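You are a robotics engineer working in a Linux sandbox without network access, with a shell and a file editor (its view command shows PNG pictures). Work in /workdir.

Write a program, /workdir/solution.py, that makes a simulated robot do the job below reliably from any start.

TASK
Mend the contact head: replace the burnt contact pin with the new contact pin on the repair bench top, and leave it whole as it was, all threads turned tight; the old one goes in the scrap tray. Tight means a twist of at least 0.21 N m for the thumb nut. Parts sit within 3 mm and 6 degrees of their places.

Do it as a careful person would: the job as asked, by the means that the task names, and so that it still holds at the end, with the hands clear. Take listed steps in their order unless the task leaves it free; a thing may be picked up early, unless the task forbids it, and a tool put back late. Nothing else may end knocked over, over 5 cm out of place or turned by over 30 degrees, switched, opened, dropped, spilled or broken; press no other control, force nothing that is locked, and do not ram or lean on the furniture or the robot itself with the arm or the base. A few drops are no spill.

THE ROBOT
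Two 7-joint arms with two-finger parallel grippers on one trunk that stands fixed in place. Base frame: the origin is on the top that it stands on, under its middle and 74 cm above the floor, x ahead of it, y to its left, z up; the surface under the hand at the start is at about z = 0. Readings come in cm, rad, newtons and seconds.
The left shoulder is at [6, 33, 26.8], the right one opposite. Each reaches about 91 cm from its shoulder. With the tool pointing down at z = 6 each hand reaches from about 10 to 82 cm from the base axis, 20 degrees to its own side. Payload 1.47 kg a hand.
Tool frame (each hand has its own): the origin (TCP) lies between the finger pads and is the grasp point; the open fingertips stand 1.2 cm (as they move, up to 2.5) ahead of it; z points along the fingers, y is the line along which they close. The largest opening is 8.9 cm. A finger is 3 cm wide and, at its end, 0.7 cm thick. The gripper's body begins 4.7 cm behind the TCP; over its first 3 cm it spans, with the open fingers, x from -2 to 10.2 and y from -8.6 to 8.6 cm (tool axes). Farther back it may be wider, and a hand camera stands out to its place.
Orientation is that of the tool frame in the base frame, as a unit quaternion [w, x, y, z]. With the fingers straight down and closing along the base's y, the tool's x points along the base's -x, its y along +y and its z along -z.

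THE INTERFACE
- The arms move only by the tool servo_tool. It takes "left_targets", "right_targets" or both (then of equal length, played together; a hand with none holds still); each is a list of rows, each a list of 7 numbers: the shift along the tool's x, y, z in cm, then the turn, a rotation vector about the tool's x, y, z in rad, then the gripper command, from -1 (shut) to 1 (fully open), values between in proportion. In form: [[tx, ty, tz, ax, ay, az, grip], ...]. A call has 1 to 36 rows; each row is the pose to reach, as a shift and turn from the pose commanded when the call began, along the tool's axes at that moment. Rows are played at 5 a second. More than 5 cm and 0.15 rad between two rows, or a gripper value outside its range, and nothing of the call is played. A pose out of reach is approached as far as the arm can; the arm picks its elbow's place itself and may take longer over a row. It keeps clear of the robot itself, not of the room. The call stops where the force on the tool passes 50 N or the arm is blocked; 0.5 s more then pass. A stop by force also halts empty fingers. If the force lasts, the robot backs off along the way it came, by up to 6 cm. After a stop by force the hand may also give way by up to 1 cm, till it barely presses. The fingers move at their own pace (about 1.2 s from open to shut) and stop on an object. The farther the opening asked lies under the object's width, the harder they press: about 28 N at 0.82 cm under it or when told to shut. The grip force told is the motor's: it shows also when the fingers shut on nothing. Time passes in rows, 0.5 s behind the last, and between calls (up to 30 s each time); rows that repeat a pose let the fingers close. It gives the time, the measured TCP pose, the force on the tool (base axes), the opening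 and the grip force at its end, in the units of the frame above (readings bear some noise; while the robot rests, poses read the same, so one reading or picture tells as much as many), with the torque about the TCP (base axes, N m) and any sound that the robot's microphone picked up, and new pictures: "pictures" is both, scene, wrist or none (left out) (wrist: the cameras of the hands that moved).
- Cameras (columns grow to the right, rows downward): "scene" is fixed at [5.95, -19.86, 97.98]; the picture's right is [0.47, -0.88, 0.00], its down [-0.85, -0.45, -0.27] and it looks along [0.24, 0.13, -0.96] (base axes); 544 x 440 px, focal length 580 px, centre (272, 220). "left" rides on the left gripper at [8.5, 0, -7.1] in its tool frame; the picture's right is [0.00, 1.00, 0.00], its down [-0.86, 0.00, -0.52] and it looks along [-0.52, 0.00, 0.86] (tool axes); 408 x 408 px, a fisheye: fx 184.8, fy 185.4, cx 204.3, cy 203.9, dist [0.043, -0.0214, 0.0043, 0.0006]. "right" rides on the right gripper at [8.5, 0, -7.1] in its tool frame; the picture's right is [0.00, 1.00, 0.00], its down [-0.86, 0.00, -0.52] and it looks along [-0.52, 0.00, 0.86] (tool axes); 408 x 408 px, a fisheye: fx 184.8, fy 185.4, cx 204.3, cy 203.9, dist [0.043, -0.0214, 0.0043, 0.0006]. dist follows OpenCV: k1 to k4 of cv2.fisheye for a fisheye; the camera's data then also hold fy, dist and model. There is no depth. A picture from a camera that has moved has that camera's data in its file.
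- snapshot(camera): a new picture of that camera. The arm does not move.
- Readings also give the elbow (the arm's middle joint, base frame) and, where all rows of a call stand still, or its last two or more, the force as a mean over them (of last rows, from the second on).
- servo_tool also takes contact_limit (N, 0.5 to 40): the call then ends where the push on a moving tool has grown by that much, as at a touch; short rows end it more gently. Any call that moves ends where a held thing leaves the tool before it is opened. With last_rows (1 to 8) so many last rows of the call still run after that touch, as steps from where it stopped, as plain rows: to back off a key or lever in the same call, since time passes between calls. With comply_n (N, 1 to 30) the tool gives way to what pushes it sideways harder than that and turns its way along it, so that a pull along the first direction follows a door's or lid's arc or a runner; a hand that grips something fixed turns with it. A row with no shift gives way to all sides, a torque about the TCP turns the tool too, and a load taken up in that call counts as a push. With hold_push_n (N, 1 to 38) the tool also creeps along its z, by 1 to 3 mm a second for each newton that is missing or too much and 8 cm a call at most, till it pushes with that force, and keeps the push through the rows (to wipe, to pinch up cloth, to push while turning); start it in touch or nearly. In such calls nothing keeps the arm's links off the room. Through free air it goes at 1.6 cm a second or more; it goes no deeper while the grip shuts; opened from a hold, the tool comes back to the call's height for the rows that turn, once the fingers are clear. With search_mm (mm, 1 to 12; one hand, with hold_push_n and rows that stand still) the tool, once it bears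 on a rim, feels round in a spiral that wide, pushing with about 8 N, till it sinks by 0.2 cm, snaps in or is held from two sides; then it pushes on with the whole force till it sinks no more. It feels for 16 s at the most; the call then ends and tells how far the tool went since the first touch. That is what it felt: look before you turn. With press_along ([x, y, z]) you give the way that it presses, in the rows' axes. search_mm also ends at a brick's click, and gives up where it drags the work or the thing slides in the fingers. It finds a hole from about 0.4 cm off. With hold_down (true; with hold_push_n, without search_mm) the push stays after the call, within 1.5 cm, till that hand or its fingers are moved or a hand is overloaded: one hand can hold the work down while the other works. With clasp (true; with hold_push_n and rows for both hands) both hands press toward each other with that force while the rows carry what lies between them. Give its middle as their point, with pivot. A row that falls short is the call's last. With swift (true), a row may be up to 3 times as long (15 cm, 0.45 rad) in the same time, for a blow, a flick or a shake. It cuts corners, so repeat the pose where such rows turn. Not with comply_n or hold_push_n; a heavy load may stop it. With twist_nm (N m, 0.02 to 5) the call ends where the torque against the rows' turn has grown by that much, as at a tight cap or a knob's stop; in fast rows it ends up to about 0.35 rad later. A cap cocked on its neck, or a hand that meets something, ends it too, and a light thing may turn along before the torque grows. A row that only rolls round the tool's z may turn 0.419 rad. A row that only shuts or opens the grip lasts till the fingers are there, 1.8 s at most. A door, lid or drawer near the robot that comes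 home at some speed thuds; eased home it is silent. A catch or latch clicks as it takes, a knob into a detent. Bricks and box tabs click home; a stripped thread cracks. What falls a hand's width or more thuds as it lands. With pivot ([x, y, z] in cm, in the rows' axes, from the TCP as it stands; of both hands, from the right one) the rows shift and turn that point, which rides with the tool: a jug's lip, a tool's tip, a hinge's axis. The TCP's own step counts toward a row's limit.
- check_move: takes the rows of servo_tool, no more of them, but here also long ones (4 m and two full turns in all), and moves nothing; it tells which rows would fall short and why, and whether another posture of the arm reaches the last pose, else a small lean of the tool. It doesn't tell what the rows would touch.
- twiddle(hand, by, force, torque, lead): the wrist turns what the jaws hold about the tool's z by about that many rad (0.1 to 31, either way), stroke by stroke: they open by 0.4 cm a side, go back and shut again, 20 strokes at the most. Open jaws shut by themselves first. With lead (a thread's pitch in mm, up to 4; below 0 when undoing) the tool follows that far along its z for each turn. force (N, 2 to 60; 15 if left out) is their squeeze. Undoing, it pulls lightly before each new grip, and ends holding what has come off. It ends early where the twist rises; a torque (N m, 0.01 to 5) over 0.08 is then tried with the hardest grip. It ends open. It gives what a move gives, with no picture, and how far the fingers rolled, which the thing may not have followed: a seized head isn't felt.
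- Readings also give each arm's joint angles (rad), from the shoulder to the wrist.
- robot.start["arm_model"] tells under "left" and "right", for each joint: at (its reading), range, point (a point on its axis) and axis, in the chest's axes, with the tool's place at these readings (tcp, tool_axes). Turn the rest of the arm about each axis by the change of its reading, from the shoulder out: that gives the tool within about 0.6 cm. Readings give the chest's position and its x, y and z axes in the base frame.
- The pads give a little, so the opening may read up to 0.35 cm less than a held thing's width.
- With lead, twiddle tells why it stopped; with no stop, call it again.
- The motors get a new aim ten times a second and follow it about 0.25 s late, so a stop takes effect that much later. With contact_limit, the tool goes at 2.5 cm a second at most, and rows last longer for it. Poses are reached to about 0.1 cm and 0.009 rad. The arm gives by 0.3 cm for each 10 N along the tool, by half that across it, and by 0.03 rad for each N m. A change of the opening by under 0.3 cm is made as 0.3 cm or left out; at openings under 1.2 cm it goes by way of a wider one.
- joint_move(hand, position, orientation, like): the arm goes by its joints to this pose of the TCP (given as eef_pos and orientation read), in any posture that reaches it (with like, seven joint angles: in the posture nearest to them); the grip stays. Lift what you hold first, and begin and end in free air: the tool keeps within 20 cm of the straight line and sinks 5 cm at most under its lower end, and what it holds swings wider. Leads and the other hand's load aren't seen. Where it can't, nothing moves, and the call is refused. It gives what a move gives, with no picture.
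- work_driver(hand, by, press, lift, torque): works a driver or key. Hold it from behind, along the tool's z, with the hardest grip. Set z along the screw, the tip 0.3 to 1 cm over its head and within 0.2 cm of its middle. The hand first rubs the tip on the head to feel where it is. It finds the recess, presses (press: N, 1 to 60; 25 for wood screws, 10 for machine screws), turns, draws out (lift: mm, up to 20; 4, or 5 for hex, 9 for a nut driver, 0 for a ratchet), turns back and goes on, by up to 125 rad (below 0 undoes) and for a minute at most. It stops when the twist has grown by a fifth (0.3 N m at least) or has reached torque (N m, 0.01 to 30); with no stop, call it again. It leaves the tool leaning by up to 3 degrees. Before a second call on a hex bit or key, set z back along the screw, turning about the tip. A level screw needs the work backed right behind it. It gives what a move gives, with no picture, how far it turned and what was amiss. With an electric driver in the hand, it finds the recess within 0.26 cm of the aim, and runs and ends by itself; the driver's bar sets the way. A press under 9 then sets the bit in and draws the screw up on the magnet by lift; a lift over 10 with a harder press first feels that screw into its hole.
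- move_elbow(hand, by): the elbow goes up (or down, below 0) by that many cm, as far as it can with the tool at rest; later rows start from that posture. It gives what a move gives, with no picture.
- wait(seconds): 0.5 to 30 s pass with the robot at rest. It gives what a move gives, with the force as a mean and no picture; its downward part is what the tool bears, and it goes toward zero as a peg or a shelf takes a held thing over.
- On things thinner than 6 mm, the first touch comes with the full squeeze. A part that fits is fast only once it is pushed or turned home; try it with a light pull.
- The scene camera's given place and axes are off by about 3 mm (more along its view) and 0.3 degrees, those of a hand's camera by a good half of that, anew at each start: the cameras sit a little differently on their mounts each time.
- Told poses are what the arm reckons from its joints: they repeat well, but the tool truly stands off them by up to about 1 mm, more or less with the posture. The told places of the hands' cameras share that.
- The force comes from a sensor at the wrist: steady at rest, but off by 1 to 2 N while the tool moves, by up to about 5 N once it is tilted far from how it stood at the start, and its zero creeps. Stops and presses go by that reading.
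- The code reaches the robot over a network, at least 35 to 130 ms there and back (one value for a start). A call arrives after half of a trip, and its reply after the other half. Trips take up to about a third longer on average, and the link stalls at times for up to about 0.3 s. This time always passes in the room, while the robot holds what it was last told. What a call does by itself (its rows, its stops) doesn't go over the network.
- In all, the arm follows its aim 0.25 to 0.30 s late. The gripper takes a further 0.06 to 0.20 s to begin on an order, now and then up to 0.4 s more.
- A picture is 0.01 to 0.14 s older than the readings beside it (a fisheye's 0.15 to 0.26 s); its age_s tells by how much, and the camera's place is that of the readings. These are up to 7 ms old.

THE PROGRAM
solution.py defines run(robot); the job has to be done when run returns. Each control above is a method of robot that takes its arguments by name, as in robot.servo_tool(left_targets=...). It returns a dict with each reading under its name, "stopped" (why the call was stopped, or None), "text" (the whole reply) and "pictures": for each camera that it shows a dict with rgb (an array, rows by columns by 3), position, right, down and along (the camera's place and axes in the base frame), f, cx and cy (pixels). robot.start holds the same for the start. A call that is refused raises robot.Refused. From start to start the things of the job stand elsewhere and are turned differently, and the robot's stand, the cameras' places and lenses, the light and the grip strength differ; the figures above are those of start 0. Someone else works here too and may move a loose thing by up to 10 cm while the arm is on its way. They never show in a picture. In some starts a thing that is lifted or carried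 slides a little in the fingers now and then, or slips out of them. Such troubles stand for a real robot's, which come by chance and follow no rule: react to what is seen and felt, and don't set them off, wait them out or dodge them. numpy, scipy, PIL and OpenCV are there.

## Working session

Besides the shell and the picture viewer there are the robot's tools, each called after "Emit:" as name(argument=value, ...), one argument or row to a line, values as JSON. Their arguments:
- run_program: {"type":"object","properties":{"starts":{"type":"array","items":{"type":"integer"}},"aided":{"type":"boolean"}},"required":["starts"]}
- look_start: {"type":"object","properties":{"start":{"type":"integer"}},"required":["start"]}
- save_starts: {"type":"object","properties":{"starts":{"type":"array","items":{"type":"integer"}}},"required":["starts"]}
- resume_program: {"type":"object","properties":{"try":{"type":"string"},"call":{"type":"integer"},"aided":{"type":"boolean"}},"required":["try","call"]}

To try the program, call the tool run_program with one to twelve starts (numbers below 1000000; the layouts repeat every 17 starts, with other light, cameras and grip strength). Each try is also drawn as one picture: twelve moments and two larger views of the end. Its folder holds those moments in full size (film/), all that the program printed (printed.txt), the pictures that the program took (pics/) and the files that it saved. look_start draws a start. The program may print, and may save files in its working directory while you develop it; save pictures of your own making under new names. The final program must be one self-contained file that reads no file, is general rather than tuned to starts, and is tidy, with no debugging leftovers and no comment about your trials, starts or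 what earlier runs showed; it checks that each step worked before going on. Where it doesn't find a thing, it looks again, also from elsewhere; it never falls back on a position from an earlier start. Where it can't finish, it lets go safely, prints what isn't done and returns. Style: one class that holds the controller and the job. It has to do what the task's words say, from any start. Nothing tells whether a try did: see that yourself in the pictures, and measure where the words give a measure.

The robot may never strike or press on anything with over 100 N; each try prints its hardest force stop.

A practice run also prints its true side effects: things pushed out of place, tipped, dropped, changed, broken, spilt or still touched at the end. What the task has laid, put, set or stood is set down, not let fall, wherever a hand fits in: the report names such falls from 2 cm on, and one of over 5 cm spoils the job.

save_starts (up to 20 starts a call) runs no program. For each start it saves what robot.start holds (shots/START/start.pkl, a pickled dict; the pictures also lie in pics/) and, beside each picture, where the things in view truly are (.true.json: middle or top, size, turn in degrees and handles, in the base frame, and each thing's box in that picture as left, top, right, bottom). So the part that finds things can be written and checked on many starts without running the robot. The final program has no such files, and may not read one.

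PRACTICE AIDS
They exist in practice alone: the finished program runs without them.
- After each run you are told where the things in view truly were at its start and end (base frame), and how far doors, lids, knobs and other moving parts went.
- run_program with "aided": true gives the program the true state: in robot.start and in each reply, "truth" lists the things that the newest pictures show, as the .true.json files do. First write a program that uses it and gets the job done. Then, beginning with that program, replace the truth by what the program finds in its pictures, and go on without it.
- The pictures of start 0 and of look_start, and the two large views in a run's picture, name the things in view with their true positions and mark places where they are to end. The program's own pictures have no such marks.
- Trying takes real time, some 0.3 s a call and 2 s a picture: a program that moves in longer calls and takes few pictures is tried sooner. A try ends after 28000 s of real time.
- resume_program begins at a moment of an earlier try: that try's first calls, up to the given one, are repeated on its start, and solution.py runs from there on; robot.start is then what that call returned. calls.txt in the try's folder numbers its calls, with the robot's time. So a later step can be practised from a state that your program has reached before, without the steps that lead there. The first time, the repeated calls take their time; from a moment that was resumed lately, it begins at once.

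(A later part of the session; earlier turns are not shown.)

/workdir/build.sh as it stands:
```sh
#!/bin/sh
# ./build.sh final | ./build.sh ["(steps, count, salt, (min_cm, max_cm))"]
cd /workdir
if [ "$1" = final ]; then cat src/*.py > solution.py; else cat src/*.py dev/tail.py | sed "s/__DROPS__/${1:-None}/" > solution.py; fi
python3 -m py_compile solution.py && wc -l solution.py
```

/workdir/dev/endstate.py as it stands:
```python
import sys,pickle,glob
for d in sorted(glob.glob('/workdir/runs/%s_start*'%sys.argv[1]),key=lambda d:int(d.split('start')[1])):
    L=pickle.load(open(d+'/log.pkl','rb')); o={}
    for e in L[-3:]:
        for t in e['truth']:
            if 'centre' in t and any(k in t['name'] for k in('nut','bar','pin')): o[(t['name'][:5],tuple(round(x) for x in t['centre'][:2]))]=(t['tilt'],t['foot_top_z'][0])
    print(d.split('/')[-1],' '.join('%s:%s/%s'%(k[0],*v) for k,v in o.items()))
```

```bash
cd /workdir; cat src/f_handle.py; cat dev/tail.py
```

```text
    # ------------------------------------------------------------------ taking hold of parts

    def grasp(self, part, heading, lean=0.0, aside=0.0, along=0.0):
        """One way to take a part where it lies: the tool's pose, the part's pose in the tool, and what it costs.

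        The part is gripped aside of the pads' middle, and along its length from the usual place.
        """
        kind, axis = PARTS[part.name], part.pose[:3, 2]
        reversed_bar = not is_round(part.name) and np.cos(heading - yaw_of(part.pose)) < 0
        if is_round(part.name):
            tilt = np.arctan2(-axis[:2] @ direction(heading), axis[2])
        else:
            tilt = lean_of(part.pose) * (-1 if reversed_bar else 1)
        on_edge = not is_round(part.name) and abs(part.pose[2, 1]) > 0.85
        spot = np.array([0, 0, kind.level + along] if is_round(part.name) else [along, 0, kind.level])
        point, level = placed(part.pose, spot), kind.width / 2 if on_edge else spot[2]
        aligned = (frame(*point, yaw=heading) @ frame(ry=-tilt) @ frame(yaw=np.pi * reversed_bar)
                   @ frame(-spot[0], 0, -level))

        def reach_below(depth, angle):
            return depth * abs(np.cos(angle)) + kind.width / 2 * abs(np.sin(angle)) * is_round(part.name)

        def corner_below(angle):
            return (PAD + np.sign(angle) * aside) * abs(np.sin(angle))

        if is_round(part.name):
            inset = (reach_below(kind.depth, tilt) - 0.15 - corner_below(lean)) / np.cos(lean)
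        else:
            inset = kind.depth - 0.15 + 0.5 * abs(tilt - lean) + kind.width / 2 * abs(part.pose[2, 1]) * (not on_edge)
            inset = min(inset, (point[2] - 0.1 - corner_below(lean)) / np.cos(lean))
        tool = hand_pose(point[:2], point[2], heading, lean) @ frame(-aside, 0, inset - FINGERTIP)
        grip = np.linalg.inv(tool) @ aligned
        upright = (axis[2] if is_round(part.name) else abs(axis[2])) > 0.998
        square = upright and not lean and not aside and abs(along) < 2.2
        cost = 4 * max(0, 0.55 - min(inset, PAD - abs(aside))) + 0.25 * abs(along) + 0.5 * abs(lean)
        if not is_round(part.name) and part.grip is not None:
            cost += 3 * (grip[0, 0] * part.grip[0, 0] < 0)
        if part.name != "burnt pin":
            release = release_lean(grip)
            left = wrap(tilt - lean + release)
            drop = inset * np.cos(release) + corner_below(release) - reach_below(level, left)
            cost += 6 if topples(part.name, grip) else 4 * abs(left) + 2 * max(0, drop)
        return SimpleNamespace(tool=tool, grip=grip, cost=cost + 1.5 * (not square), square=square,
                               style=(lean, aside, along), usable=inset > 0.2)

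    @staticmethod
    def headings(part):
        """The headings with which the jaws fit a part where it is."""
        if not is_round(part.name) or part.seated:
            return yaw_of(part.pose) + np.array([0, np.pi])
        if abs(part.pose[2, 2]) < 0.9:
            return np.arctan2(part.pose[1, 2], part.pose[0, 2]) + np.array([0, np.pi])
        return np.arange(16) * np.pi / 8

    def choose_grasp(self, part, headings):
        if part.seated:
            styles = [(0.0, 0.0, 0.0)]
        elif is_round(part.name):
            styles = product((0.0, -SLANT, SLANT, 1.08), (0.0, -0.5, 0.5, -0.75, 0.75, -1.0, 1.0, -1.25, 1.25),
                             (0.0, -2.5) if "pin" in part.name and not stands(part.pose) else (0.0,))
        else:
            styles = product((0.0, -SLANT, SLANT), (0.0,), (0.0, -2.0, 2.0, -4.0, 4.0, -6.0, 6.0, -8.0, 8.0))
        options = [self.grasp(part, heading, *style) for style in styles for heading in headings]
        return self.choose([option for option in options if option.usable], f"the {part.name}", (part,))

    def reach_round(self, part, headings=None):
        """Put the open jaws round a part, after a look from above it and another from close by."""
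        headings = headings or self.headings
        self.straighten()
        self.gap = PARTS[part.name].width + 1.5

        def plan():
            grasp = self.choose_grasp(part, headings(part))
            close = placed(part.pose, OUTLINES[part.name])[:, 2].max() + 1.2
            heights = [max(CARRY_Z, close)] + [close] * int(close < CARRY_Z - 2 and not part.seated)
            return grasp, [raised(grasp.tool, z - self.lowest(grasp.tool)) for z in heights]

        grasp = self.approach(part, plan)
        heading = min(headings(part), key=lambda angle: abs(wrap(angle - yaw_of(grasp.tool))))
        grasp = self.grasp(part, heading, *grasp.style)
        self.travel(raised(grasp.tool, max(0.6, min(self.aim[2, 3] - grasp.tool[2, 3], 20) - 0.3)))
        if not (self.move(raised(grasp.tool, 0.6), step=0.5, contact_limit=4)
                and self.move(grasp.tool, step=0.2, contact_limit=4)):
            if self.tool[2, 3] > grasp.tool[2, 3] + 0.3:
                self.mishaps.append(grasp.tool)
                part.lost, part.balks = not part.seated, part.balks + 1
                raise InterruptedError(f"the fingers met something over the {part.name}")
            self.lift(0.1)
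        return grasp

    def clasp(self, part, grasp):
        """Shut the jaws on a part and note how it lies in them."""
        self.set_gap(PARTS[part.name].width - 1.0 if grasp.square else 0.0)
        if not self.grips(part):
            self.mishaps.append(grasp.tool)
            part.lost = not part.seated
            raise InterruptedError(f"the jaws missed the {part.name}")
        shift = placed(np.linalg.inv(self.tool), grasp.tool[:3, 3]) * (1, 0, 1)
        part.grip, part.square = frame(*shift) @ grasp.grip, grasp.square
        if part.name == "new pin" and part.square:
            self.see_load(self.look(), part, (0.15, 0.05, 0, 0, 0, 0))

    def draw_off(self, part):
        """Lift a gripped part clear of where it is, by feel while it might catch on the head."""
        start, seated = self.aim, part.seated
        self.held, part.seated, part.balks = part, False, 0
        near_head = self.distance("head", self.head.pose, placed(part.pose, OUTLINES[part.name])).min() < 2.0
        if not self.lift(max(1.5, (TOP_Z + 0.6 - self.lowest(start)) * near_head), step=0.3, contact_limit=6):
            self.move(start, step=0.3, contact_limit=6)
            self.let_go()
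            self.mishaps.append(start)
            part.seated, part.lost = seated, not seated
            raise InterruptedError(f"the {part.name} is caught")
        self.rise_clear()

    def drag_free(self, part):
        """Press the shut fingertips lightly on a part that the jaws cannot get round, and drag it toward more room."""
        outline = placed(part.pose, OUTLINES[part.name])
        middle = outline.mean(0)
        top = outline[np.linalg.norm(outline - middle, axis=1) < 2.2, 2].max()

        def crowding(shift):
            rooms = [self.rooms(outline + 0.3 * UP + share * shift, (part,)) for share in (0.2, 0.5, 1.0)]
            return np.sum(1 / (np.maximum(rooms, 0) + 0.5))

        shift = min((np.r_[3.5 * direction(angle), 0] for angle in np.arange(12) * np.pi / 6), key=crowding)
        self.straighten()
        self.gap = 0.0
        options = [SimpleNamespace(tool=hand_pose(middle[:2] + 0.1 * shift[:2], top + FINGERTIP, heading), cost=0.0)
                   for heading in np.arange(16) * np.pi / 8]
        self.travel(raised(self.choose(options, f"the {part.name}", (part,)).tool, 1.5))
        self.lift(-2.2, step=0.15, contact_limit=3)
        self.lift(-0.05)
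        self.move(frame(*shift) @ self.aim, step=0.3, contact_limit=8)
        self.rise_clear()
        part.balks = 0
        self.seek(part)

    def take(self, part):
        if self.held:
            return
        if part.balks > 1 and not part.seated:
            self.drag_free(part)
        if part.seated and part.name == "nut":
            self.unscrew(part)
        else:
            self.clasp(part, self.reach_round(part))
        self.draw_off(part)

    def take_squarely(self, part):
        """Take a part so that it can be fitted; one that lies badly is first set down better."""
        for _ in range(6):
            self.take(part)
            if part.square:
                return
            self.park(part)
        raise RuntimeError(f"the {part.name} cannot be set upright")

    # ------------------------------------------------------------------ putting parts down

    def let_go(self):
        part, self.held = self.held, None
        part.pose = self.tool @ part.grip
        self.set_gap(PARTS[part.name].width + 1.3)

    def set_down(self, part, tool):
        """Bring the held part down till it rests on what is under it with the tool at about this pose, and let go."""
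        z = self.lowest(tool)
        self.travel(raised(tool, PARTS[part.name].slide + 0.9))
        for limit in (2.5, 4.0):
            self.lift(z - 0.8 - self.lowest(self.aim), step=0.15, contact_limit=limit)
            if self.lowest(self.tool) < z + 1.0:
                break
        if self.lowest(self.tool) > z + PARTS[part.name].slide + 0.3:
            self.mishaps.append(self.tool)
            raise InterruptedError(f"something lies under the {part.name}")
        self.let_go()
        part.pose = frame(*part.pose[:2, 3], z, yaw=yaw_of(part.pose))

    def parking_place(self, part):
        """The tool pose that sets the held part down on free bench, as upright as the hand can lean.

        A part that is held badly goes where there is room for a better grip. A pin that would topple is laid down,
        to be taken again with the hand leaning over its tip.
        """
        def regrip(tool):
            pose = tool @ part.grip
            spot = placed(pose, PARTS[part.name].level * UP)
            if lying:
                return hand_pose(spot, 3.0, np.arctan2(pose[1, 2], pose[0, 2]), -SLANT)
            return hand_pose(spot, 3.0, yaw_of(tool))

        spots = self.grid(self.aim[:2, 3], 42.0)[::5, ::5].reshape(-1, 2)
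        spare = self.spare_reach(spots)
        spots, spare = spots[spare > 4], spare[spare > 4]
        margin = 4.5 if part.square else 7.0
        narrows = np.maximum(0, 12 - self.on_map(self.bench_map.tall, np.linspace(self.aim[:2, 3], spots, 12))).mean(0)
        costs = (0.12 + 0.05 * narrows) * np.linalg.norm(spots - self.aim[:2, 3], axis=1)
        costs += 0.25 * np.maximum(0, 10 - spare)
        costs_with_room = costs + 2 * np.maximum(0, margin + 2 - self.rooms(np.insert(spots, 2, 0.5, 1)))
        lying = topples(part.name, part.grip)
        lean = lean_of(self.aim) if lying else release_lean(part.grip)
        z = -self.lowest(hand_pose((0, 0), 0, 0, lean))
        options = []
        for index in np.argsort(costs_with_room)[:240:2]:
            azimuth = self.polar(frame(*spots[index]))[1]
            tools = [hand_pose(spots[index], z, azimuth + wrist, lean) for wrist in np.linspace(-2.1, 2.1, 9)]
            outlines = np.vstack([placed(tool @ part.grip, OUTLINES[part.name]) for tool in tools])
            rooms = self.rooms(outlines * (1, 1, 0) + 0.5 * UP).reshape(len(tools), -1).min(1)
            options += [SimpleNamespace(tool=tool, cost=costs[index] + 2 * max(0, margin - room))
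                        for tool, room in zip(tools, rooms) if room > 1.0]
        return self.choose(options, f"a free place for the {part.name}", sequel=None if part.square else regrip).tool

    def park(self, part):
        """Set the held part down on free bench; a bar that is held by its thickness is then tipped onto its face."""
        on_edge = "bar" in part.name and self.read("finger_gap") < PARTS[part.name].width - 1.0
        self.set_down(part, self.parking_place(part))
        if on_edge:
            self.lift(0.6)
            self.move(self.aim @ frame(y=4.0), step=0.3, contact_limit=6)
        self.lift(placed(part.pose, OUTLINES[part.name])[:, 2].max() + 4.0 - self.lowest(self.aim))
        if part.square:
            self.confirm(part)
        else:
            self.seek(part)

    def scrap(self, part):
        """Set the held pin down in the middle of the tray."""
        def plan():
            z = TRAY_FLOOR - self.lowest(hand_pose((0, 0), 0, 0))
            options = [SimpleNamespace(tool=hand_pose(self.tray.pose[:2, 3], z, heading), cost=0.0)
                       for heading in np.arange(16) * np.pi / 8]
            tool = self.choose(options, "the tray").tool
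            return tool, [raised(tool, CARRY_Z), raised(tool, 5.0)]

        tool = self.approach(self.tray, plan)
        self.set_down(part, hand_pose(self.tray.pose[:2, 3], tool[2, 3], yaw_of(tool)))
        self.rise_clear()
        view = self.look()
        self.sight(self.tray, [view])
        if self.likeness([view], part.name, part.pose[None])[0] < 0.35:
            self.seek(part)
        if not self.in_tray(part):
            raise InterruptedError(f"the {part.name} is not in the tray")

    def in_tray(self, part):
        middle = placed(np.linalg.inv(self.tray.pose) @ part.pose, 3.0 * UP)
        return part is not self.held and np.all(np.abs(middle) < (6.0, 4.5, 4.0))

    # ------------------------------------------------------------------ fitting parts

    def see_load(self, view, part, slack):
        """Measure how a part lies in the fingers; with slack in height, it may have slid down in them."""
        expected = view.tool @ part.grip
        slides = np.arange(0, PARTS[part.name].slide + 0.1, 0.35) if slack[2] else (0.0,)
        fits = [self.fit([view], part.name, raised(expected, -slide), slack) for slide in slides]
        pose, support = max(fits, key=lambda found: found[1] - 0.08 * abs(found[0][2, 3] - expected[2, 3]))
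        if part.name == "nut" and slack[2] and abs(pose[2, 3] - expected[2, 3]) < 0.28:
            self.see_load(view, part, np.multiply(slack, (1, 1, 0, 1, 1, 1)))
        elif support > (0.55 if "pin" in part.name and slack[2] else 0.4):
            part.grip = np.linalg.inv(view.tool) @ pose

    def line_up(self, part, z, aside):
        """Hold the part's foot at z over its seat, going by pictures that show both; aside is in the hand's axes."""
        ends = [(0, 0, 0)] if is_round(part.name) else [(-STUD_X, 0, 0), (STUD_X, 0, 0)]
        for attempt in range(6):
            view = self.look()
            if part.name == "nut":
                self.see_load(view, part, (0.3, 0.05, 0.2, 0, 0.003, 0))
            elif "bar" in part.name:
                self.see_load(view, part, (0.3, 0.1, 0.2, 0.01, 0.03, 0.02))
            else:
                self.see_load(view, part, (0, 0, 0.2, 0, 0, 0))
            part.pose = view.tool @ part.grip
            if not self.sight(self.head, [view]):
                raise InterruptedError("the head is not where it was")
            seat, yaw = self.head.pose @ part.seat, yaw_of(part.pose)
            if not is_round(part.name):
                yaw += wrap(2 * (yaw_of(seat) - yaw)) / 2
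            goal = frame(*seat[:2, 3], z, yaw=yaw) @ frame(*aside)
            miss = placed(goal, ends) - placed(part.pose, ends)
            across = np.linalg.norm(miss[:, :2], axis=1).max()
            if across > 1.2:
                raise InterruptedError("the head is not where it was")
            if np.abs(miss[:, 2]).max() < 0.2 and across < 0.04 + 0.01 * attempt:
                return
            self.move(goal @ np.linalg.inv(part.grip), step=0.5, contact_limit=5)

    def insert(self, part, mouth, depth, margin, turns):
        """Lower the held part, in one of the turns(), from the height mouth into its seat, and let go.

        It counts as seated with its foot at the height depth, or up to the margin above that.
        """
        def plan():
            xy = placed(self.head.pose, part.seat[:3, 3])[:2]
            options = [SimpleNamespace(tool=frame(*xy, depth, yaw=yaw) @ np.linalg.inv(part.grip),
                                       cost=0 if is_round(part.name) else 5 * index)
                       for index, yaw in enumerate(turns())]
            tool = self.choose(options, f"the place of the {part.name}").tool
            return tool, [raised(tool, CARRY_Z - depth)]

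        self.travel(raised(self.approach(self.head, plan), CARRY_Z - depth))
        for aside in PROBES:
            self.line_up(part, mouth + 0.5, aside)
            for limit in (2.5, 4.0):
                self.lift(depth - 0.45 - (self.tool @ part.grip)[2, 3], step=0.15, contact_limit=limit)
                height = (self.tool @ part.grip)[2, 3]
                if height < depth + margin:
                    part.seated = True
                    self.let_go()
                    self.note(self.head, self.head.pose)
                    return
            self.lift(mouth + 0.7 - height, step=0.3)
        self.park(part)
        raise InterruptedError(f"the {part.name} does not go into its place")

    def refit(self, part):
        """Put a held pin or bar in its place on the head."""
        mouth, margin = (DISC_Z + 0.6, 1.3) if "pin" in part.name else (TOP_Z, 0.25)
        self.insert(part, mouth, part.seat[2, 3], margin, lambda: yaw_of(self.head.pose) + np.array([0, np.pi]))
        self.rise_clear()
        views = self.look_round(part.pose[:2, 3], 15.0, (-0.8, 0.8))
        if not (views and self.sight(self.head, views) and self.shows_seated(views, part)):
            part.seated = False
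            self.seek(part)
            if not part.seated:
                raise InterruptedError(f"the {part.name} did not stay in its place")

    def shows_seated(self, views, part):
        pose, support = self.fit(views, part.name, part.pose, (0.2, 0.2, 0.1, 0, 0, 0.02), (3, 2, 1.5))
        return support + self.likeness(views, part.name, pose[None])[0] > 0.6 and apart(pose, part.pose)[0] < 0.4



# ---- development logging
import pickle, traceback, re, time as _time
DROPS=__DROPS__
def _p6(T):
    import warnings; warnings.simplefilter('ignore')
    return '[%.2f %.2f %.2f|yaw %.1f tilt %.1f]'%(*T[:3,3],np.degrees(yaw_of(T)),np.degrees(np.arccos(np.clip(T[2,2],-1,1))))
class _Spy:
    def __init__(s,robot):
        s._r=robot; s.start=robot.start; s.Refused=robot.Refused; s.f=open('trace.txt','w'); s.log=[]; s.job=None; s.n=0; s.last=robot.start; s.tag=[]; s.seen={}
        s.rng=np.random.default_rng(int(np.asarray(robot.start['pictures']['scene']['rgb']).sum())+DROPS[2] if DROPS else 0)
        s.plan={int(k):s.rng.uniform(*DROPS[3]) for k in s.rng.choice(DROPS[0],DROPS[1],replace=False)} if DROPS else {}
        s.step=-1; s.checks=0; s.w('plan',s.plan)
    def w(s,*a): s.f.write('  '*len(s.tag)+' '.join(map(str,a))+'\n'); s.f.flush()
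    def sabotage(s,kw):
        j=s.job
        if not(j.held and s.step in s.plan): return None
        key=j.hand+'_targets'; rows=kw[key]; last=np.zeros(3)
        for i,r in enumerate(rows):
            s.plan[s.step]-=np.linalg.norm(np.array(r[:3])-last); last=np.array(r[:3])
            if s.plan[s.step]<0:
                del s.plan[s.step]; g=2*(PARTS[j.held.name].width+1.0)/FULL_GAP-1
                new=rows[:i]+[[*r[:6],g] for r in rows[i:i+4]]
                o=dict(s._r.servo_tool(**{key:new})); s.w('   INJECTED DROP',j.held.name); print('injected drop',j.held.name,'step',s.step,o[j.hand+'_eef_pos'])
                o['stopped']='the held thing left the tool'; return o
    def __getattr__(s,name):
        def call(**kw):
            o=s.sabotage(kw) if name=='servo_tool' else None
            try:
                if o is None: o=getattr(s._r,name)(**kw)
            except s.Refused as e: s.w('REFUSED',name,e); print('REFUSED',name,e); raise
            s.n+=1; h=s.job.hand
            if name=='snapshot':
                t=o.get('truth',[]); t=t['things'] if isinstance(t,dict) else t; l=s.last; j=s.job
                s.log.append(dict(tag='/'.join(s.tag[-2:]),cam=o['pictures'][kw['camera']],truth=t,hand=h,p=l[h+'_eef_pos'],q=l[h+'_orientation'],gap=l[h+'_finger_gap'],mount=j.mount.copy(),call=s.n,held=j.held and j.held.name,grip=j.held and j.held.grip,things=[(x.name,x.pose,x.seated,x.seat) for x in j.things]))
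                s.w('#%d PIC %d'%(s.n,len(s.log)-1))
                for x in t:
                    if 'centre' in x:
                        k=(x['name'],); v=(x['centre'],x['yaw'] if 'bar' in x['name'] or 'body' in x['name'] or 'nut' in x['name'] else 0,x['tilt'])
                        old=s.seen.setdefault(k,[])
                        if not any(np.abs(np.array(v[0])-u[0]).max()<.15 and abs(v[1]-u[1])<1.5 and abs(v[2]-u[2])<1.5 for u in old[-4:]):
                            old.append(v); s.w('   TRUE',x['name'],*v,x['foot_top_z'])
            elif name=='check_move':
                s.checks+=1
                if 'every row' not in o['text']: s.w('#%d'%s.n,name,re.sub(r'row \d+(, \d+)* \(','(',o.get('text',''))[26:170])
            elif h+'_eef_pos' in o:
                s.last=o
                if name!='wait' or s.tag[-1:]!=['look']:
                    s.w('#%d %.0f'%(s.n,o['clock']),name[:5],len(kw.get(h+'_targets',[])),o[h+'_eef_pos'],'F',o[h+'_ft_force'],'Tz',o[h+'_wrist_torque'][2],'gap',o[h+'_finger_gap'],o[h+'_grasp_force'],'J5-7 %.1f %.1f %.2f'%tuple(o[h+'_joint angles'][4:]),re.sub(r'stopped in|; the commanded.*|the force on the tool ','',o['stopped'] or ''),*[(k,v) for k,v in o.items() if not k.startswith(('left','right','chest','truth','pict','text','clock','stopped'))])
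            return o
        return call
def _wrap(spy,name,show):
    f=getattr(ContactHeadRepair,name)
    def g(self,*a,**k):
        if name=='carry' and 'fetch' not in spy.tag: spy.step+=1
        if show: spy.w('>',name,*[x.name for x in a if isinstance(x,SimpleNamespace) and hasattr(x,'name')])
        spy.tag.append(name)
        try: r=f(self,*a,**k)
        except (InterruptedError,RuntimeError) as e:
            if not hasattr(e,'told'): e.told=1; spy.w('!!',e)
            raise
        finally: spy.tag.pop()
        if name=='fit_resting' or name=='fit' and not {'locate','see_load','fit_resting'}&set(spy.tag): spy.w('  fit',a[1],_p6(r[0]),'%.2f'%r[1],*(['mount',self.mount[:3].round(3),np.degrees(self.mount[3:]).round(2)] if len(a)>5 else []))
        if name=='locate': spy.w('  located',None if r is None else _p6(r))
        if name=='choose_grasp': spy.w('  grasp',np.round(r.style,2),'heading %.0f cost %.1f'%(np.degrees(yaw_of(r.tool)),r.cost),r.square,'awk %.1f'%self.awkwardness(r.tool,(a[0],)))
        if name=='see_load': spy.w('  grip',_p6(a[1].grip@frame(rx=np.pi)))
        if name in('pin_colours','comes_off'): spy.w('  =',name,np.round(np.asarray(r,float),3))
        if name=='shows_seated': spy.w('  seated',a[1].name,r,'like %.2f'%self.likeness(a[0],a[1].name,a[1].pose[None])[0])
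        if name=='stroke': spy.w('  turns %.2f'%a[0].turns)
        return r
    setattr(ContactHeadRepair,name,g)
def run(robot):
    spy=_Spy(robot); job=spy.job=ContactHeadRepair(spy); t0=_time.time()
    for n in 'look fit fit_resting shows_seated locate choose_grasp see_load pin_colours stroke comes_off'.split(): _wrap(spy,n,False)
    for n in 'survey drag_free carry seek reach_round draw_off park scrap line_up insert unscrew screw_on refit inspect withdraw'.split(): _wrap(spy,n,True)
    try: job.run()
    except Exception: print(traceback.format_exc()[-900:])
    finally:
        pickle.dump(spy.log,open('log.pkl','wb')); print('calls',spy.n,'checks',spy.checks,'pics',len(spy.log),'clock',spy.last['clock'],'real',round(_time.time()-t0))
        if job.bench_map is not None: pickle.dump(vars(job.bench_map),open('map.pkl','wb'))
```

```bash
cd /workdir; grep -H "False\|leant\|!!" runs/031_*/trace.txt | grep -v comes_off | cut -c1-200; python3 dev/endstate.py 031 | cut -c1-220; ./build.sh "([4,4,5,5,5,0,8,9,6,7],3,7,(1,40))"
```

```text
runs/031_start116/trace.txt:    !! the clamp bar slipped out of the fingers
031_start103 conta:0/3.2 conta:0/3.2 conta:0/3.2 guide:0/5.6 clamp:0/6.6 thumb:0/7.4 thumb:0/7.4 burnt:0/0.4
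031_start114 conta:0/3.2 conta:0/3.2 conta:0/3.2 guide:0/5.6 clamp:0/6.6 thumb:0/7.4 thumb:0/7.4 burnt:0/0.4
031_start115 conta:0/3.2 conta:0/3.2 conta:0/3.2 guide:0/5.6 clamp:0/6.6 thumb:0/7.4 thumb:0/7.4 burnt:0/0.4
031_start116 conta:0/3.2 conta:0/3.2 conta:0/3.2 guide:0/5.6 clamp:0/6.6 thumb:0/7.4 thumb:0/7.4 burnt:0/0.4
031_start117 conta:0/3.2 conta:0/3.2 conta:0/3.2 guide:0/5.6 clamp:0/6.6 thumb:0/7.4 thumb:0/7.4 burnt:0/0.4
031_start118 conta:0/3.2 conta:0/3.2 conta:0/3.2 guide:0/5.6 clamp:0/6.6 thumb:0/7.4 thumb:0/7.4 burnt:0/0.4
031_start119 conta:0/3.2 conta:0/3.2 conta:0/3.2 guide:0/5.6 clamp:0/6.6 thumb:0/7.4 thumb:0/7.4 burnt:0/0.4
031_start128 conta:0/3.2 conta:0/3.2 conta:0/3.2 guide:0/5.6 clamp:0/6.6 thumb:0/7.4 thumb:0/7.4 burnt:0/0.4
031_start129 conta:0/3.2 conta:0/3.2 conta:0/3.2 guide:0/5.6 clamp:0/6.6 thumb:0/7.4 thumb:0/7.4 burnt:0/0.4
031_start130 conta:0/3.2 conta:0/3.2 conta:0/3.2 guide:0/5.6 clamp:0/6.6 thumb:0/7.4 thumb:0/7.4 burnt:0/0.4
1662 solution.py
```

Emit:
run_program(
  starts=[0,1,3,5,10,11,12,13,14,16,103,113],
  aided=true,
)

```text
start 0: the program ran to its end; ended at 1067 s after 707 calls; force stops 0; side effects: none; picture: runs/032_start0/film.png
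truly, at the start (base frame, cm): contact pin middle [24.0, -15.8, 6.3], turned -45.0 degrees; contact pin middle [26.0, -17.8, 6.3], turned -45.0 degrees; contact pin middle [45.5, -11.5, 3.1], turned -67.0 degrees; guide bar middle [26.0, -17.8, 6.1], turned -45.0 degrees; clamp bar middle [26.0, -17.8, 7.0], turned -45.0 degrees; thumb nut middle [20.6, -12.4, 8.1], turned -45.0 degrees; thumb nut middle [31.4, -23.2, 8.1], turned -45.0 degrees; burnt contact pin middle [28.0, -19.8, 6.3], turned -45.0 degrees; scrap tray top [19.0, 4.8, 0.4], turned -45.0 degrees; leaflet middle [55.3, 3.8, 13.3], turned -49.0 degrees; contact head body middle [26.0, -17.8, 4.6], turned -45.0 degrees; scrap tray middle [19.0, 4.8, 1.3], turned -45.0 degrees
truly, at the end (base frame, cm): contact pin middle [24.1, -15.8, 6.3], turned -45.0 degrees; contact pin middle [26.1, -17.8, 6.3], turned -45.0 degrees; contact pin middle [28.0, -19.8, 6.3], turned -91.0 degrees; guide bar middle [26.1, -17.7, 6.1], turned -45.0 degrees; clamp bar middle [26.2, -17.8, 7.0], turned -45.0 degrees; thumb nut middle [20.7, -12.4, 8.1], turned 0.0 degrees; thumb nut middle [31.4, -23.2, 8.1], turned 33.0 degrees; burnt contact pin middle [18.5, 4.2, 1.2], turned -63.0 degrees; scrap tray top [19.0, 4.8, 0.4], turned -45.0 degrees; contact head body middle [26.1, -17.8, 4.6], turned -45.0 degrees; scrap tray middle [19.0, 4.8, 1.3], turned -45.0 degrees; leaflet middle [55.3, 3.8, 13.3], turned -49.0 degrees
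injected drop burnt pin step 4 [26.4, -6.6, 18.19]
the burnt pin slipped out of the fingers; trying again
injected drop guide bar step 6 [56.23, -32.81, 12.53]
the guide bar slipped out of the fingers; trying again
injected drop clamp bar step 7 [28.64, -20.51, 14.66]
the clamp bar slipped out of the fingers; trying again
the contact head is mended
calls 707 checks 130 pics 94 clock 1067.4 real 1998

start 1: the program ran to its end; ended at 1340 s after 944 calls; force stops 0; side effects: none; picture: runs/032_start1/film.png
truly, at the start (base frame, cm): contact pin middle [24.0, -15.8, 6.3], turned -45.0 degrees; contact pin middle [26.0, -17.8, 6.3], turned -45.0 degrees; contact pin middle [45.1, -17.3, 3.1], turned -164.0 degrees; guide bar middle [26.0, -17.8, 6.1], turned -45.0 degrees; clamp bar middle [26.0, -17.8, 7.0], turned -45.0 degrees; thumb nut middle [20.6, -12.4, 8.1], turned -45.0 degrees; thumb nut middle [31.4, -23.2, 8.1], turned -45.0 degrees; burnt contact pin middle [28.0, -19.8, 6.3], turned -45.0 degrees; scrap tray top [19.0, 4.8, 0.4], turned -45.0 degrees; leaflet middle [44.3, 6.0, 13.3], turned -50.0 degrees; contact head body middle [26.0, -17.8, 4.6], turned -45.0 degrees; scrap tray middle [19.0, 4.8, 1.3], turned -45.0 degrees
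truly, at the end (base frame, cm): contact pin middle [24.0, -16.0, 6.3], turned -45.0 degrees; contact pin middle [26.0, -17.9, 6.3], turned -45.0 degrees; contact pin middle [28.0, -19.9, 6.3], turned 153.0 degrees; guide bar middle [26.1, -17.9, 6.1], turned -45.0 degrees; clamp bar middle [26.0, -18.0, 7.0], turned -45.0 degrees; thumb nut middle [20.6, -12.6, 8.1], turned 3.0 degrees; thumb nut middle [31.4, -23.3, 8.1], turned -33.0 degrees; burnt contact pin middle [18.7, 4.8, 3.5], turned -4.0 degrees; scrap tray top [19.0, 4.8, 0.4], turned -45.0 degrees; contact head body middle [26.0, -18.0, 4.6], turned -45.0 degrees; scrap tray middle [19.0, 4.8, 1.3], turned -45.0 degrees; leaflet middle [44.3, 6.0, 13.3], turned -50.0 degrees
injected drop guide bar step 6 [56.15, -31.54, 14.55]
the guide bar slipped out of the fingers; trying again
injected drop nut step 8 [35.19, -25.25, 14.66]
the nut slipped out of the fingers; trying again
injected drop nut step 9 [29.83, -3.65, 14.69]
the nut slipped out of the fingers; trying again
the contact head is mended
calls 944 checks 167 pics 134 clock 1340.1 real 2463

start 3: the program ran to its end; ended at 990 s after 632 calls; force stops 0; side effects: none; picture: runs/032_start3/film.png
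truly, at the start (base frame, cm): contact pin middle [20.8, 16.8, 6.3], turned -90.0 degrees; contact pin middle [20.8, 14.0, 6.3], turned -90.0 degrees; contact pin middle [20.1, -9.5, 3.1], turned 131.0 degrees; guide bar middle [20.8, 14.0, 6.1], turned -90.0 degrees; clamp bar middle [20.8, 14.0, 7.0], turned -90.0 degrees; thumb nut middle [20.8, 21.6, 8.1], turned -90.0 degrees; thumb nut middle [20.8, 6.4, 8.1], turned -90.0 degrees; burnt contact pin middle [20.8, 11.2, 6.3], turned -90.0 degrees; scrap tray top [31.8, 35.0, 0.4], turned -90.0 degrees; leaflet middle [51.5, 16.1, 13.3], turned -98.0 degrees; contact head body middle [20.8, 14.0, 4.6], turned -90.0 degrees; scrap tray middle [31.8, 35.0, 1.3], turned -90.0 degrees
truly, at the end (base frame, cm): contact pin middle [20.7, 16.7, 6.3], turned -90.0 degrees; contact pin middle [20.8, 13.9, 6.3], turned -90.0 degrees; contact pin middle [20.8, 11.2, 6.3], turned -142.0 degrees; guide bar middle [20.8, 13.9, 6.1], turned -90.0 degrees; clamp bar middle [20.7, 13.9, 7.0], turned -89.0 degrees; thumb nut middle [20.7, 21.5, 8.1], turned -20.0 degrees; thumb nut middle [20.8, 6.3, 8.1], turned -31.0 degrees; burnt contact pin middle [31.6, 34.7, 1.2], turned -5.0 degrees; scrap tray top [31.9, 35.0, 0.4], turned -90.0 degrees; contact head body middle [20.7, 13.9, 4.6], turned -90.0 degrees; scrap tray middle [31.9, 35.0, 1.3], turned -90.0 degrees; leaflet middle [51.5, 16.1, 13.3], turned -98.0 degrees
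injected drop burnt pin step 4 [31.4, 26.78, 18.17]
the burnt pin slipped out of the fingers; trying again
injected drop new pin step 5 [20.86, 11.06, 11.88]
the new pin slipped out of the fingers; trying again
the contact head is mended
calls 632 checks 114 pics 83 clock 990.5 real 1828

start 5: the program ran to its end; ended at 1238 s after 844 calls; force stops 0; side effects: none; picture: runs/032_start5/film.png
truly, at the start (base frame, cm): contact pin middle [24.0, -15.8, 6.3], turned -45.0 degrees; contact pin middle [26.0, -17.8, 6.3], turned -45.0 degrees; contact pin middle [40.8, -25.9, 3.1], turned -115.0 degrees; guide bar middle [26.0, -17.8, 6.1], turned -45.0 degrees; clamp bar middle [26.0, -17.8, 7.0], turned -45.0 degrees; thumb nut middle [20.6, -12.4, 8.1], turned -45.0 degrees; thumb nut middle [31.4, -23.2, 8.1], turned -45.0 degrees; burnt contact pin middle [28.0, -19.8, 6.3], turned -45.0 degrees; scrap tray top [19.0, 4.8, 0.4], turned -45.0 degrees; leaflet middle [54.2, -1.0, 13.3], turned -53.0 degrees; contact head body middle [26.0, -17.8, 4.6], turned -45.0 degrees; scrap tray middle [19.0, 4.8, 1.3], turned -45.0 degrees
truly, at the end (base frame, cm): contact pin middle [24.1, -16.0, 6.3], turned -45.0 degrees; contact pin middle [26.1, -18.0, 6.3], turned -45.0 degrees; contact pin middle [28.1, -20.0, 6.3], turned -138.0 degrees; guide bar middle [26.1, -18.0, 6.1], turned -45.0 degrees; clamp bar middle [26.1, -18.0, 7.0], turned -45.0 degrees; thumb nut middle [20.7, -12.6, 8.1], turned -92.0 degrees; thumb nut middle [31.4, -23.4, 8.1], turned -2.0 degrees; burnt contact pin middle [19.0, 4.8, 3.5], turned 6.0 degrees; scrap tray top [19.0, 4.8, 0.4], turned -45.0 degrees; contact head body middle [26.1, -18.0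, 4.6], turned -45.0 degrees; scrap tray middle [19.0, 4.8, 1.3], turned -45.0 degrees; leaflet middle [54.2, -1.0, 13.3], turned -53.0 degrees
injected drop burnt pin step 4 [23.38, -0.86, 18.07]
the burnt pin slipped out of the fingers; trying again
the guide bar slipped out of the fingers; trying again
injected drop clamp bar step 7 [26.17, -18.19, 14.67]
the clamp bar slipped out of the fingers; trying again
the nut slipped out of the fingers; trying again
the contact head is mended
calls 844 checks 170 pics 115 clock 1237.5 real 2276

start 10: the program ran to its end; ended at 972 s after 640 calls; force stops 0; side effects: none; picture: runs/032_start10/film.png
truly, at the start (base frame, cm): contact pin middle [24.0, -15.8, 6.3], turned -45.0 degrees; contact pin middle [26.0, -17.8, 6.3], turned -45.0 degrees; contact pin middle [38.2, -14.9, 3.1], turned -25.0 degrees; guide bar middle [26.0, -17.8, 6.1], turned -45.0 degrees; clamp bar middle [26.0, -17.8, 7.0], turned -45.0 degrees; thumb nut middle [20.6, -12.4, 8.1], turned -45.0 degrees; thumb nut middle [31.4, -23.2, 8.1], turned -45.0 degrees; burnt contact pin middle [28.0, -19.8, 6.3], turned -45.0 degrees; scrap tray top [19.0, 4.8, 0.4], turned -45.0 degrees; leaflet middle [56.7, 2.1, 13.3], turned -44.0 degrees; contact head body middle [26.0, -17.8, 4.6], turned -45.0 degrees; scrap tray middle [19.0, 4.8, 1.3], turned -45.0 degrees
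truly, at the end (base frame, cm): contact pin middle [24.1, -15.8, 6.3], turned -45.0 degrees; contact pin middle [26.0, -17.8, 6.3], turned -45.0 degrees; contact pin middle [28.0, -19.8, 6.3], turned -31.0 degrees; guide bar middle [26.1, -17.8, 6.1], turned -45.0 degrees; clamp bar middle [26.1, -17.8, 7.0], turned -45.0 degrees; thumb nut middle [20.7, -12.5, 8.1], turned 140.0 degrees; thumb nut middle [31.4, -23.2, 8.1], turned 7.0 degrees; burnt contact pin middle [18.8, 4.9, 3.5], turned 0.0 degrees; scrap tray top [19.0, 4.9, 0.4], turned -45.0 degrees; contact head body middle [26.0, -17.8, 4.6], turned -45.0 degrees; scrap tray middle [19.0, 4.9, 1.3], turned -45.0 degrees; leaflet middle [56.7, 2.1, 13.3], turned -44.0 degrees
injected drop nut step 9 [31.38, -3.42, 14.65]
the nut slipped out of the fingers; trying again
the contact head is mended
calls 640 checks 114 pics 82 clock 971.6 real 1764

start 11: the program ran to its end; ended at 1038 s after 692 calls; force stops 0; side effects: ch burnt was dropped, not set down; picture: runs/032_start11/film.png
truly, at the start (base frame, cm): contact pin middle [17.0, -8.8, 6.3], turned -45.0 degrees; contact pin middle [19.0, -10.7, 6.3], turned -45.0 degrees; contact pin middle [29.2, -25.1, 3.1], turned -7.0 degrees; guide bar middle [19.0, -10.7, 6.1], turned -45.0 degrees; clamp bar middle [19.0, -10.7, 7.0], turned -45.0 degrees; thumb nut middle [13.6, -5.4, 8.1], turned -45.0 degrees; thumb nut middle [24.3, -16.1, 8.1], turned -45.0 degrees; burnt contact pin middle [20.9, -12.7, 6.3], turned -45.0 degrees; scrap tray top [11.9, 11.9, 0.4], turned -45.0 degrees; leaflet middle [43.6, 0.0, 13.3], turned -31.0 degrees; contact head body middle [19.0, -10.7, 4.6], turned -45.0 degrees
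truly, at the end (base frame, cm): contact pin middle [16.9, -8.8, 6.3], turned -45.0 degrees; contact pin middle [18.9, -10.8, 6.3], turned -45.0 degrees; contact pin middle [20.8, -12.8, 6.3], turned 101.0 degrees; guide bar middle [18.9, -10.7, 6.1], turned -45.0 degrees; clamp bar middle [18.9, -10.8, 7.0], turned -45.0 degrees; thumb nut middle [13.5, -5.4, 8.1], turned 42.0 degrees; thumb nut middle [24.2, -16.2, 8.1], turned 90.0 degrees; burnt contact pin middle [11.1, 13.9, 1.2], turned 5.0 degrees; scrap tray top [11.8, 12.1, 0.4], turned -45.0 degrees; contact head body middle [18.9, -10.8, 4.6], turned -45.0 degrees; leaflet middle [43.6, 0.0, 13.3], turned -31.0 degrees; scrap tray middle [11.8, 12.1, 1.3], turned -45.0 degrees
injected drop burnt pin step 4 [11.86, 11.93, 18.21]
the burnt pin slipped out of the fingers; trying again
injected drop new pin step 5 [20.86, -12.72, 11.89]
the new pin slipped out of the fingers; trying again
injected drop guide bar step 6 [35.16, -33.57, 14.64]
the guide bar slipped out of the fingers; trying again
the contact head is mended
calls 692 checks 132 pics 95 clock 1038.2 real 1905

start 12: the program ran to its end; ended at 1031 s after 658 calls; force stops 0; side effects: none; picture: runs/032_start12/film.png
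truly, at the start (base frame, cm): contact pin middle [24.0, -15.8, 6.3], turned -45.0 degrees; contact pin middle [26.0, -17.8, 6.3], turned -45.0 degrees; contact pin middle [38.8, -24.2, 3.1], turned 22.0 degrees; guide bar middle [26.0, -17.8, 6.1], turned -45.0 degrees; clamp bar middle [26.0, -17.8, 7.0], turned -45.0 degrees; thumb nut middle [20.6, -12.4, 8.1], turned -45.0 degrees; thumb nut middle [31.4, -23.2, 8.1], turned -45.0 degrees; burnt contact pin middle [28.0, -19.8, 6.3], turned -45.0 degrees; scrap tray top [19.0, 4.8, 0.4], turned -45.0 degrees; leaflet middle [46.7, 0.9, 13.3], turned -46.0 degrees; contact head body middle [26.0, -17.8, 4.6], turned -45.0 degrees; scrap tray middle [19.0, 4.8, 1.3], turned -45.0 degrees
truly, at the end (base frame, cm): contact pin middle [24.0, -16.0, 6.3], turned -45.0 degrees; contact pin middle [26.0, -18.0, 6.3], turned -45.0 degrees; contact pin middle [27.9, -20.0, 6.3], turned 97.0 degrees; guide bar middle [26.0, -17.9, 6.1], turned -45.0 degrees; clamp bar middle [26.0, -18.0, 7.0], turned -45.0 degrees; thumb nut middle [20.6, -12.6, 8.1], turned -127.0 degrees; thumb nut middle [31.3, -23.4, 8.1], turned -1.0 degrees; burnt contact pin middle [18.7, 4.7, 3.5], turned 10.0 degrees; scrap tray top [19.0, 4.9, 0.4], turned -45.0 degrees; contact head body middle [26.0, -18.0, 4.6], turned -45.0 degrees; leaflet middle [46.7, 0.9, 13.3], turned -46.0 degrees; scrap tray middle [19.0, 4.9, 1.3], turned -45.0 degrees
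injected drop new pin step 5 [38.79, -24.34, 17.78]
the new pin slipped out of the fingers; trying again
injected drop guide bar step 6 [55.79, -34.64, 14.71]
the guide bar slipped out of the fingers; trying again
the contact head is mended
calls 658 checks 116 pics 85 clock 1030.6 real 1985

start 13: the program ran to its end; ended at 753 s after 553 calls; force stops 0; side effects: none; picture: runs/032_start13/film.png
truly, at the start (base frame, cm): contact pin middle [20.8, 16.8, 6.3], turned -90.0 degrees; contact pin middle [20.8, 14.0, 6.3], turned -90.0 degrees; contact pin middle [23.6, -9.3, 3.1], turned -167.0 degrees; guide bar middle [20.8, 14.0, 6.1], turned -90.0 degrees; clamp bar middle [20.8, 14.0, 7.0], turned -90.0 degrees; thumb nut middle [20.8, 21.6, 8.1], turned -90.0 degrees; thumb nut middle [20.8, 6.4, 8.1], turned -90.0 degrees; burnt contact pin middle [20.8, 11.2, 6.3], turned -90.0 degrees; scrap tray top [31.8, 35.0, 0.4], turned -90.0 degrees; leaflet middle [55.3, 19.9, 13.3], turned -95.0 degrees; scrap tray middle [31.8, 35.0, 1.3], turned -90.0 degrees; contact head body middle [20.8, 14.0, 4.6], turned -90.0 degrees
truly, at the end (base frame, cm): contact pin middle [20.8, 16.8, 6.3], turned -90.0 degrees; contact pin middle [20.8, 14.0, 6.3], turned -90.0 degrees; contact pin middle [20.8, 11.2, 6.3], turned 152.0 degrees; guide bar middle [20.8, 13.9, 6.1], turned -90.0 degrees; clamp bar middle [37.3, -11.5, 0.4], turned -145.0 degrees; thumb nut middle [34.4, 21.5, 0.8], turned -101.0 degrees; thumb nut middle [34.4, 7.8, 0.8], turned -101.0 degrees; burnt contact pin middle [31.8, 32.9, 1.2], turned 16.0 degrees; scrap tray top [31.9, 35.0, 0.4], turned -90.0 degrees; contact head body middle [20.8, 14.0, 4.6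], turned -90.0 degrees; scrap tray middle [31.9, 35.0, 1.3], turned -90.0 degrees; leaflet middle [55.3, 19.9, 13.3], turned -95.0 degrees
injected drop burnt pin step 4 [31.55, 34.87, 18.08]
the burnt pin slipped out of the fingers; trying again
injected drop new pin step 5 [21.94, 7.32, 17.7]
the new pin slipped out of the fingers; trying again
stopped: the arm cannot get to the clamp bar
not done: fit the clamp bar; screw the nut tight; screw the nut tight
calls 553 checks 152 pics 64 clock 753.0 real 1348

start 14: the program ran to its end; ended at 1230 s after 833 calls; force stops 0; side effects: none; picture: runs/032_start14/film.png
truly, at the start (base frame, cm): contact pin middle [24.0, -15.8, 6.3], turned -45.0 degrees; contact pin middle [26.0, -17.8, 6.3], turned -45.0 degrees; contact pin middle [35.2, -8.6, 3.1], turned 141.0 degrees; guide bar middle [26.0, -17.8, 6.1], turned -45.0 degrees; clamp bar middle [26.0, -17.8, 7.0], turned -45.0 degrees; thumb nut middle [20.6, -12.4, 8.1], turned -45.0 degrees; thumb nut middle [31.4, -23.2, 8.1], turned -45.0 degrees; burnt contact pin middle [28.0, -19.8, 6.3], turned -45.0 degrees; scrap tray top [19.0, 4.8, 0.4], turned -45.0 degrees; leaflet middle [56.8, 1.0, 13.3], turned -48.0 degrees; contact head body middle [26.0, -17.8, 4.6], turned -45.0 degrees; scrap tray middle [19.0, 4.8, 1.3], turned -45.0 degrees
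truly, at the end (base frame, cm): contact pin middle [24.0, -15.8, 6.3], turned -45.0 degrees; contact pin middle [26.0, -17.7, 6.3], turned -45.0 degrees; contact pin middle [28.0, -19.8, 6.3], turned 32.0 degrees; guide bar middle [26.0, -17.7, 6.1], turned -45.0 degrees; clamp bar middle [26.0, -17.8, 7.0], turned -45.0 degrees; thumb nut middle [20.6, -12.4, 8.1], turned 35.0 degrees; thumb nut middle [31.3, -23.2, 8.1], turned 95.0 degrees; burnt contact pin middle [19.0, 4.9, 3.5], turned 0.0 degrees; scrap tray top [19.0, 4.8, 0.4], turned -45.0 degrees; contact head body middle [26.0, -17.8, 4.6], turned -45.0 degrees; scrap tray middle [19.0, 4.8, 1.3], turned -45.0 degrees; leaflet middle [56.8, 1.0, 13.3], turned -48.0 degrees
injected drop nut step 0 [31.47, -23.01, 14.83]
the nut slipped out of the fingers; trying again
injected drop new pin step 5 [28.0, -19.71, 17.73]
the new pin slipped out of the fingers; trying again
the new pin does not go into its place; trying again
the contact head is mended
calls 833 checks 132 pics 124 clock 1229.5 real 2174

start 16: the program ran to its end; ended at 1021 s after 684 calls; force stops 0; side effects: none; picture: runs/032_start16/film.png
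truly, at the start (base frame, cm): contact pin middle [20.8, -3.2, 6.3], turned -90.0 degrees; contact pin middle [20.8, -6.0, 6.3], turned -90.0 degrees; contact pin middle [27.8, -36.6, 3.1], turned 114.0 degrees; guide bar middle [20.8, -6.0, 6.1], turned -90.0 degrees; clamp bar middle [20.8, -6.0, 7.0], turned -90.0 degrees; thumb nut middle [20.8, 1.6, 8.1], turned -90.0 degrees; thumb nut middle [20.8, -13.6, 8.1], turned -90.0 degrees; burnt contact pin middle [20.8, -8.8, 6.3], turned -90.0 degrees; scrap tray top [36.6, -12.7, 0.4], turned -117.0 degrees; leaflet middle [56.9, -0.7, 13.3], turned -92.0 degrees; scrap tray middle [36.6, -12.7, 1.3], turned -117.0 degrees; contact head body middle [20.8, -6.0, 4.6], turned -90.0 degrees
truly, at the end (base frame, cm): contact pin middle [20.9, -3.2, 6.3], turned -90.0 degrees; contact pin middle [20.9, -6.0, 6.3], turned -90.0 degrees; contact pin middle [20.8, -8.8, 6.3], turned 140.0 degrees; guide bar middle [20.8, -6.0, 6.1], turned -90.0 degrees; clamp bar middle [20.9, -6.0, 7.0], turned -90.0 degrees; thumb nut middle [20.8, 1.6, 8.1], turned -80.0 degrees; thumb nut middle [20.8, -13.6, 8.1], turned 99.0 degrees; burnt contact pin middle [36.8, -12.6, 3.5], turned -112.0 degrees; scrap tray top [36.6, -12.7, 0.4], turned -117.0 degrees; contact head body middle [20.8, -6.0, 4.6], turned -90.0 degrees; scrap tray middle [36.6, -12.7, 1.3], turned -117.0 degrees; leaflet middle [56.9, -0.7, 13.3], turned -92.0 degrees
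injected drop nut step 0 [34.4, 3.0, 7.78]
the nut slipped out of the fingers; trying again
injected drop new pin step 5 [27.81, -36.65, 17.83]
the new pin slipped out of the fingers; trying again
the contact head is mended
calls 684 checks 143 pics 86 clock 1021.1 real 1874

start 103: the program ran to its end; ended at 929 s after 573 calls; force stops 0; side effects: none; picture: runs/032_start103/film.png
truly, at the start (base frame, cm): contact pin middle [24.0, -15.8, 6.3], turned -45.0 degrees; contact pin middle [26.0, -17.8, 6.3], turned -45.0 degrees; contact pin middle [45.1, -17.3, 3.1], turned -164.0 degrees; guide bar middle [26.0, -17.8, 6.1], turned -45.0 degrees; clamp bar middle [26.0, -17.8, 7.0], turned -45.0 degrees; thumb nut middle [20.6, -12.4, 8.1], turned -45.0 degrees; thumb nut middle [31.4, -23.2, 8.1], turned -45.0 degrees; burnt contact pin middle [28.0, -19.8, 6.3], turned -45.0 degrees; scrap tray top [19.0, 4.8, 0.4], turned -45.0 degrees; leaflet middle [44.3, 6.0, 13.3], turned -50.0 degrees; contact head body middle [26.0, -17.8, 4.6], turned -45.0 degrees; scrap tray middle [19.0, 4.8, 1.3], turned -45.0 degrees
truly, at the end (base frame, cm): contact pin middle [24.1, -15.8, 6.3], turned -45.0 degrees; contact pin middle [26.0, -17.8, 6.3], turned -45.0 degrees; contact pin middle [28.0, -19.8, 6.3], turned 125.0 degrees; guide bar middle [26.0, -17.8, 6.1], turned -45.0 degrees; clamp bar middle [26.0, -17.8, 7.0], turned -45.0 degrees; thumb nut middle [20.7, -12.4, 8.1], turned 98.0 degrees; thumb nut middle [31.4, -23.2, 8.1], turned 33.0 degrees; burnt contact pin middle [18.8, 4.8, 3.5], turned 0.0 degrees; scrap tray top [19.0, 4.8, 0.4], turned -45.0 degrees; contact head body middle [26.0, -17.8, 4.6], turned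 -45.0 degrees; scrap tray middle [19.0, 4.8, 1.3], turned -45.0 degrees; leaflet middle [44.3, 6.0, 13.3], turned -50.0 degrees
injected drop new pin step 5 [28.12, -19.93, 11.93]
the new pin slipped out of the fingers; trying again
injected drop guide bar step 6 [56.26, -29.89, 14.58]
the guide bar slipped out of the fingers; trying again
the contact head is mended
calls 573 checks 92 pics 77 clock 928.6 real 1853

start 113: the program ran to its end; ended at 663 s after 515 calls; force stops 0; side effects: none; picture: runs/032_start113/film.png
truly, at the start (base frame, cm): contact pin middle [17.0, -8.8, 6.3], turned -45.0 degrees; contact pin middle [18.9, -10.8, 6.3], turned -45.0 degrees; contact pin middle [29.2, -25.2, 3.1], turned -7.0 degrees; guide bar middle [18.9, -10.8, 6.1], turned -45.0 degrees; clamp bar middle [18.9, -10.8, 7.0], turned -45.0 degrees; thumb nut middle [13.6, -5.4, 8.1], turned -45.0 degrees; thumb nut middle [24.3, -16.1, 8.1], turned -45.0 degrees; burnt contact pin middle [20.9, -12.7, 6.3], turned -45.0 degrees; scrap tray top [11.9, 11.9, 0.4], turned -45.0 degrees; leaflet middle [43.6, 0.0, 13.3], turned -31.0 degrees; contact head body middle [18.9, -10.8, 4.6], turned -45.0 degrees; scrap tray middle [11.9, 11.9, 1.3], turned -45.0 degrees
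truly, at the end (base frame, cm): contact pin middle [16.9, -8.9, 6.3], turned -45.0 degrees; contact pin middle [18.9, -10.9, 6.3], turned -45.0 degrees; contact pin middle [5.7, -29.4, 0.8], turned 106.0 degrees; guide bar middle [31.0, -47.2, 0.5], turned 120.0 degrees; clamp bar middle [43.0, -36.4, 0.4], turned -95.0 degrees; thumb nut middle [34.7, -37.2, 0.8], turned -152.0 degrees; thumb nut middle [36.4, -28.2, 0.8], turned -105.0 degrees; burnt contact pin middle [13.0, 10.8, 1.2], turned -136.0 degrees; scrap tray top [12.0, 12.0, 0.4], turned -44.0 degrees; leaflet middle [44.4, 0.0, 13.3], turned -32.0 degrees; contact head body middle [18.9, -10.8, 4.6], turned -45.0 degrees; scrap tray middle [12.0, 12.0, 1.3], turned -44.0 degrees
injected drop burnt pin step 4 [14.96, 8.01, 18.23]
the burnt pin slipped out of the fingers; trying again
injected drop new pin step 5 [20.78, -13.08, 17.74]
the new pin slipped out of the fingers; trying again
stopped: the new pin is nowhere to be seen
not done: fit the new pin; fit the guide bar; fit the clamp bar; screw the nut tight; screw the nut tight
calls 515 checks 172 pics 57 clock 663.3 real 1188
```

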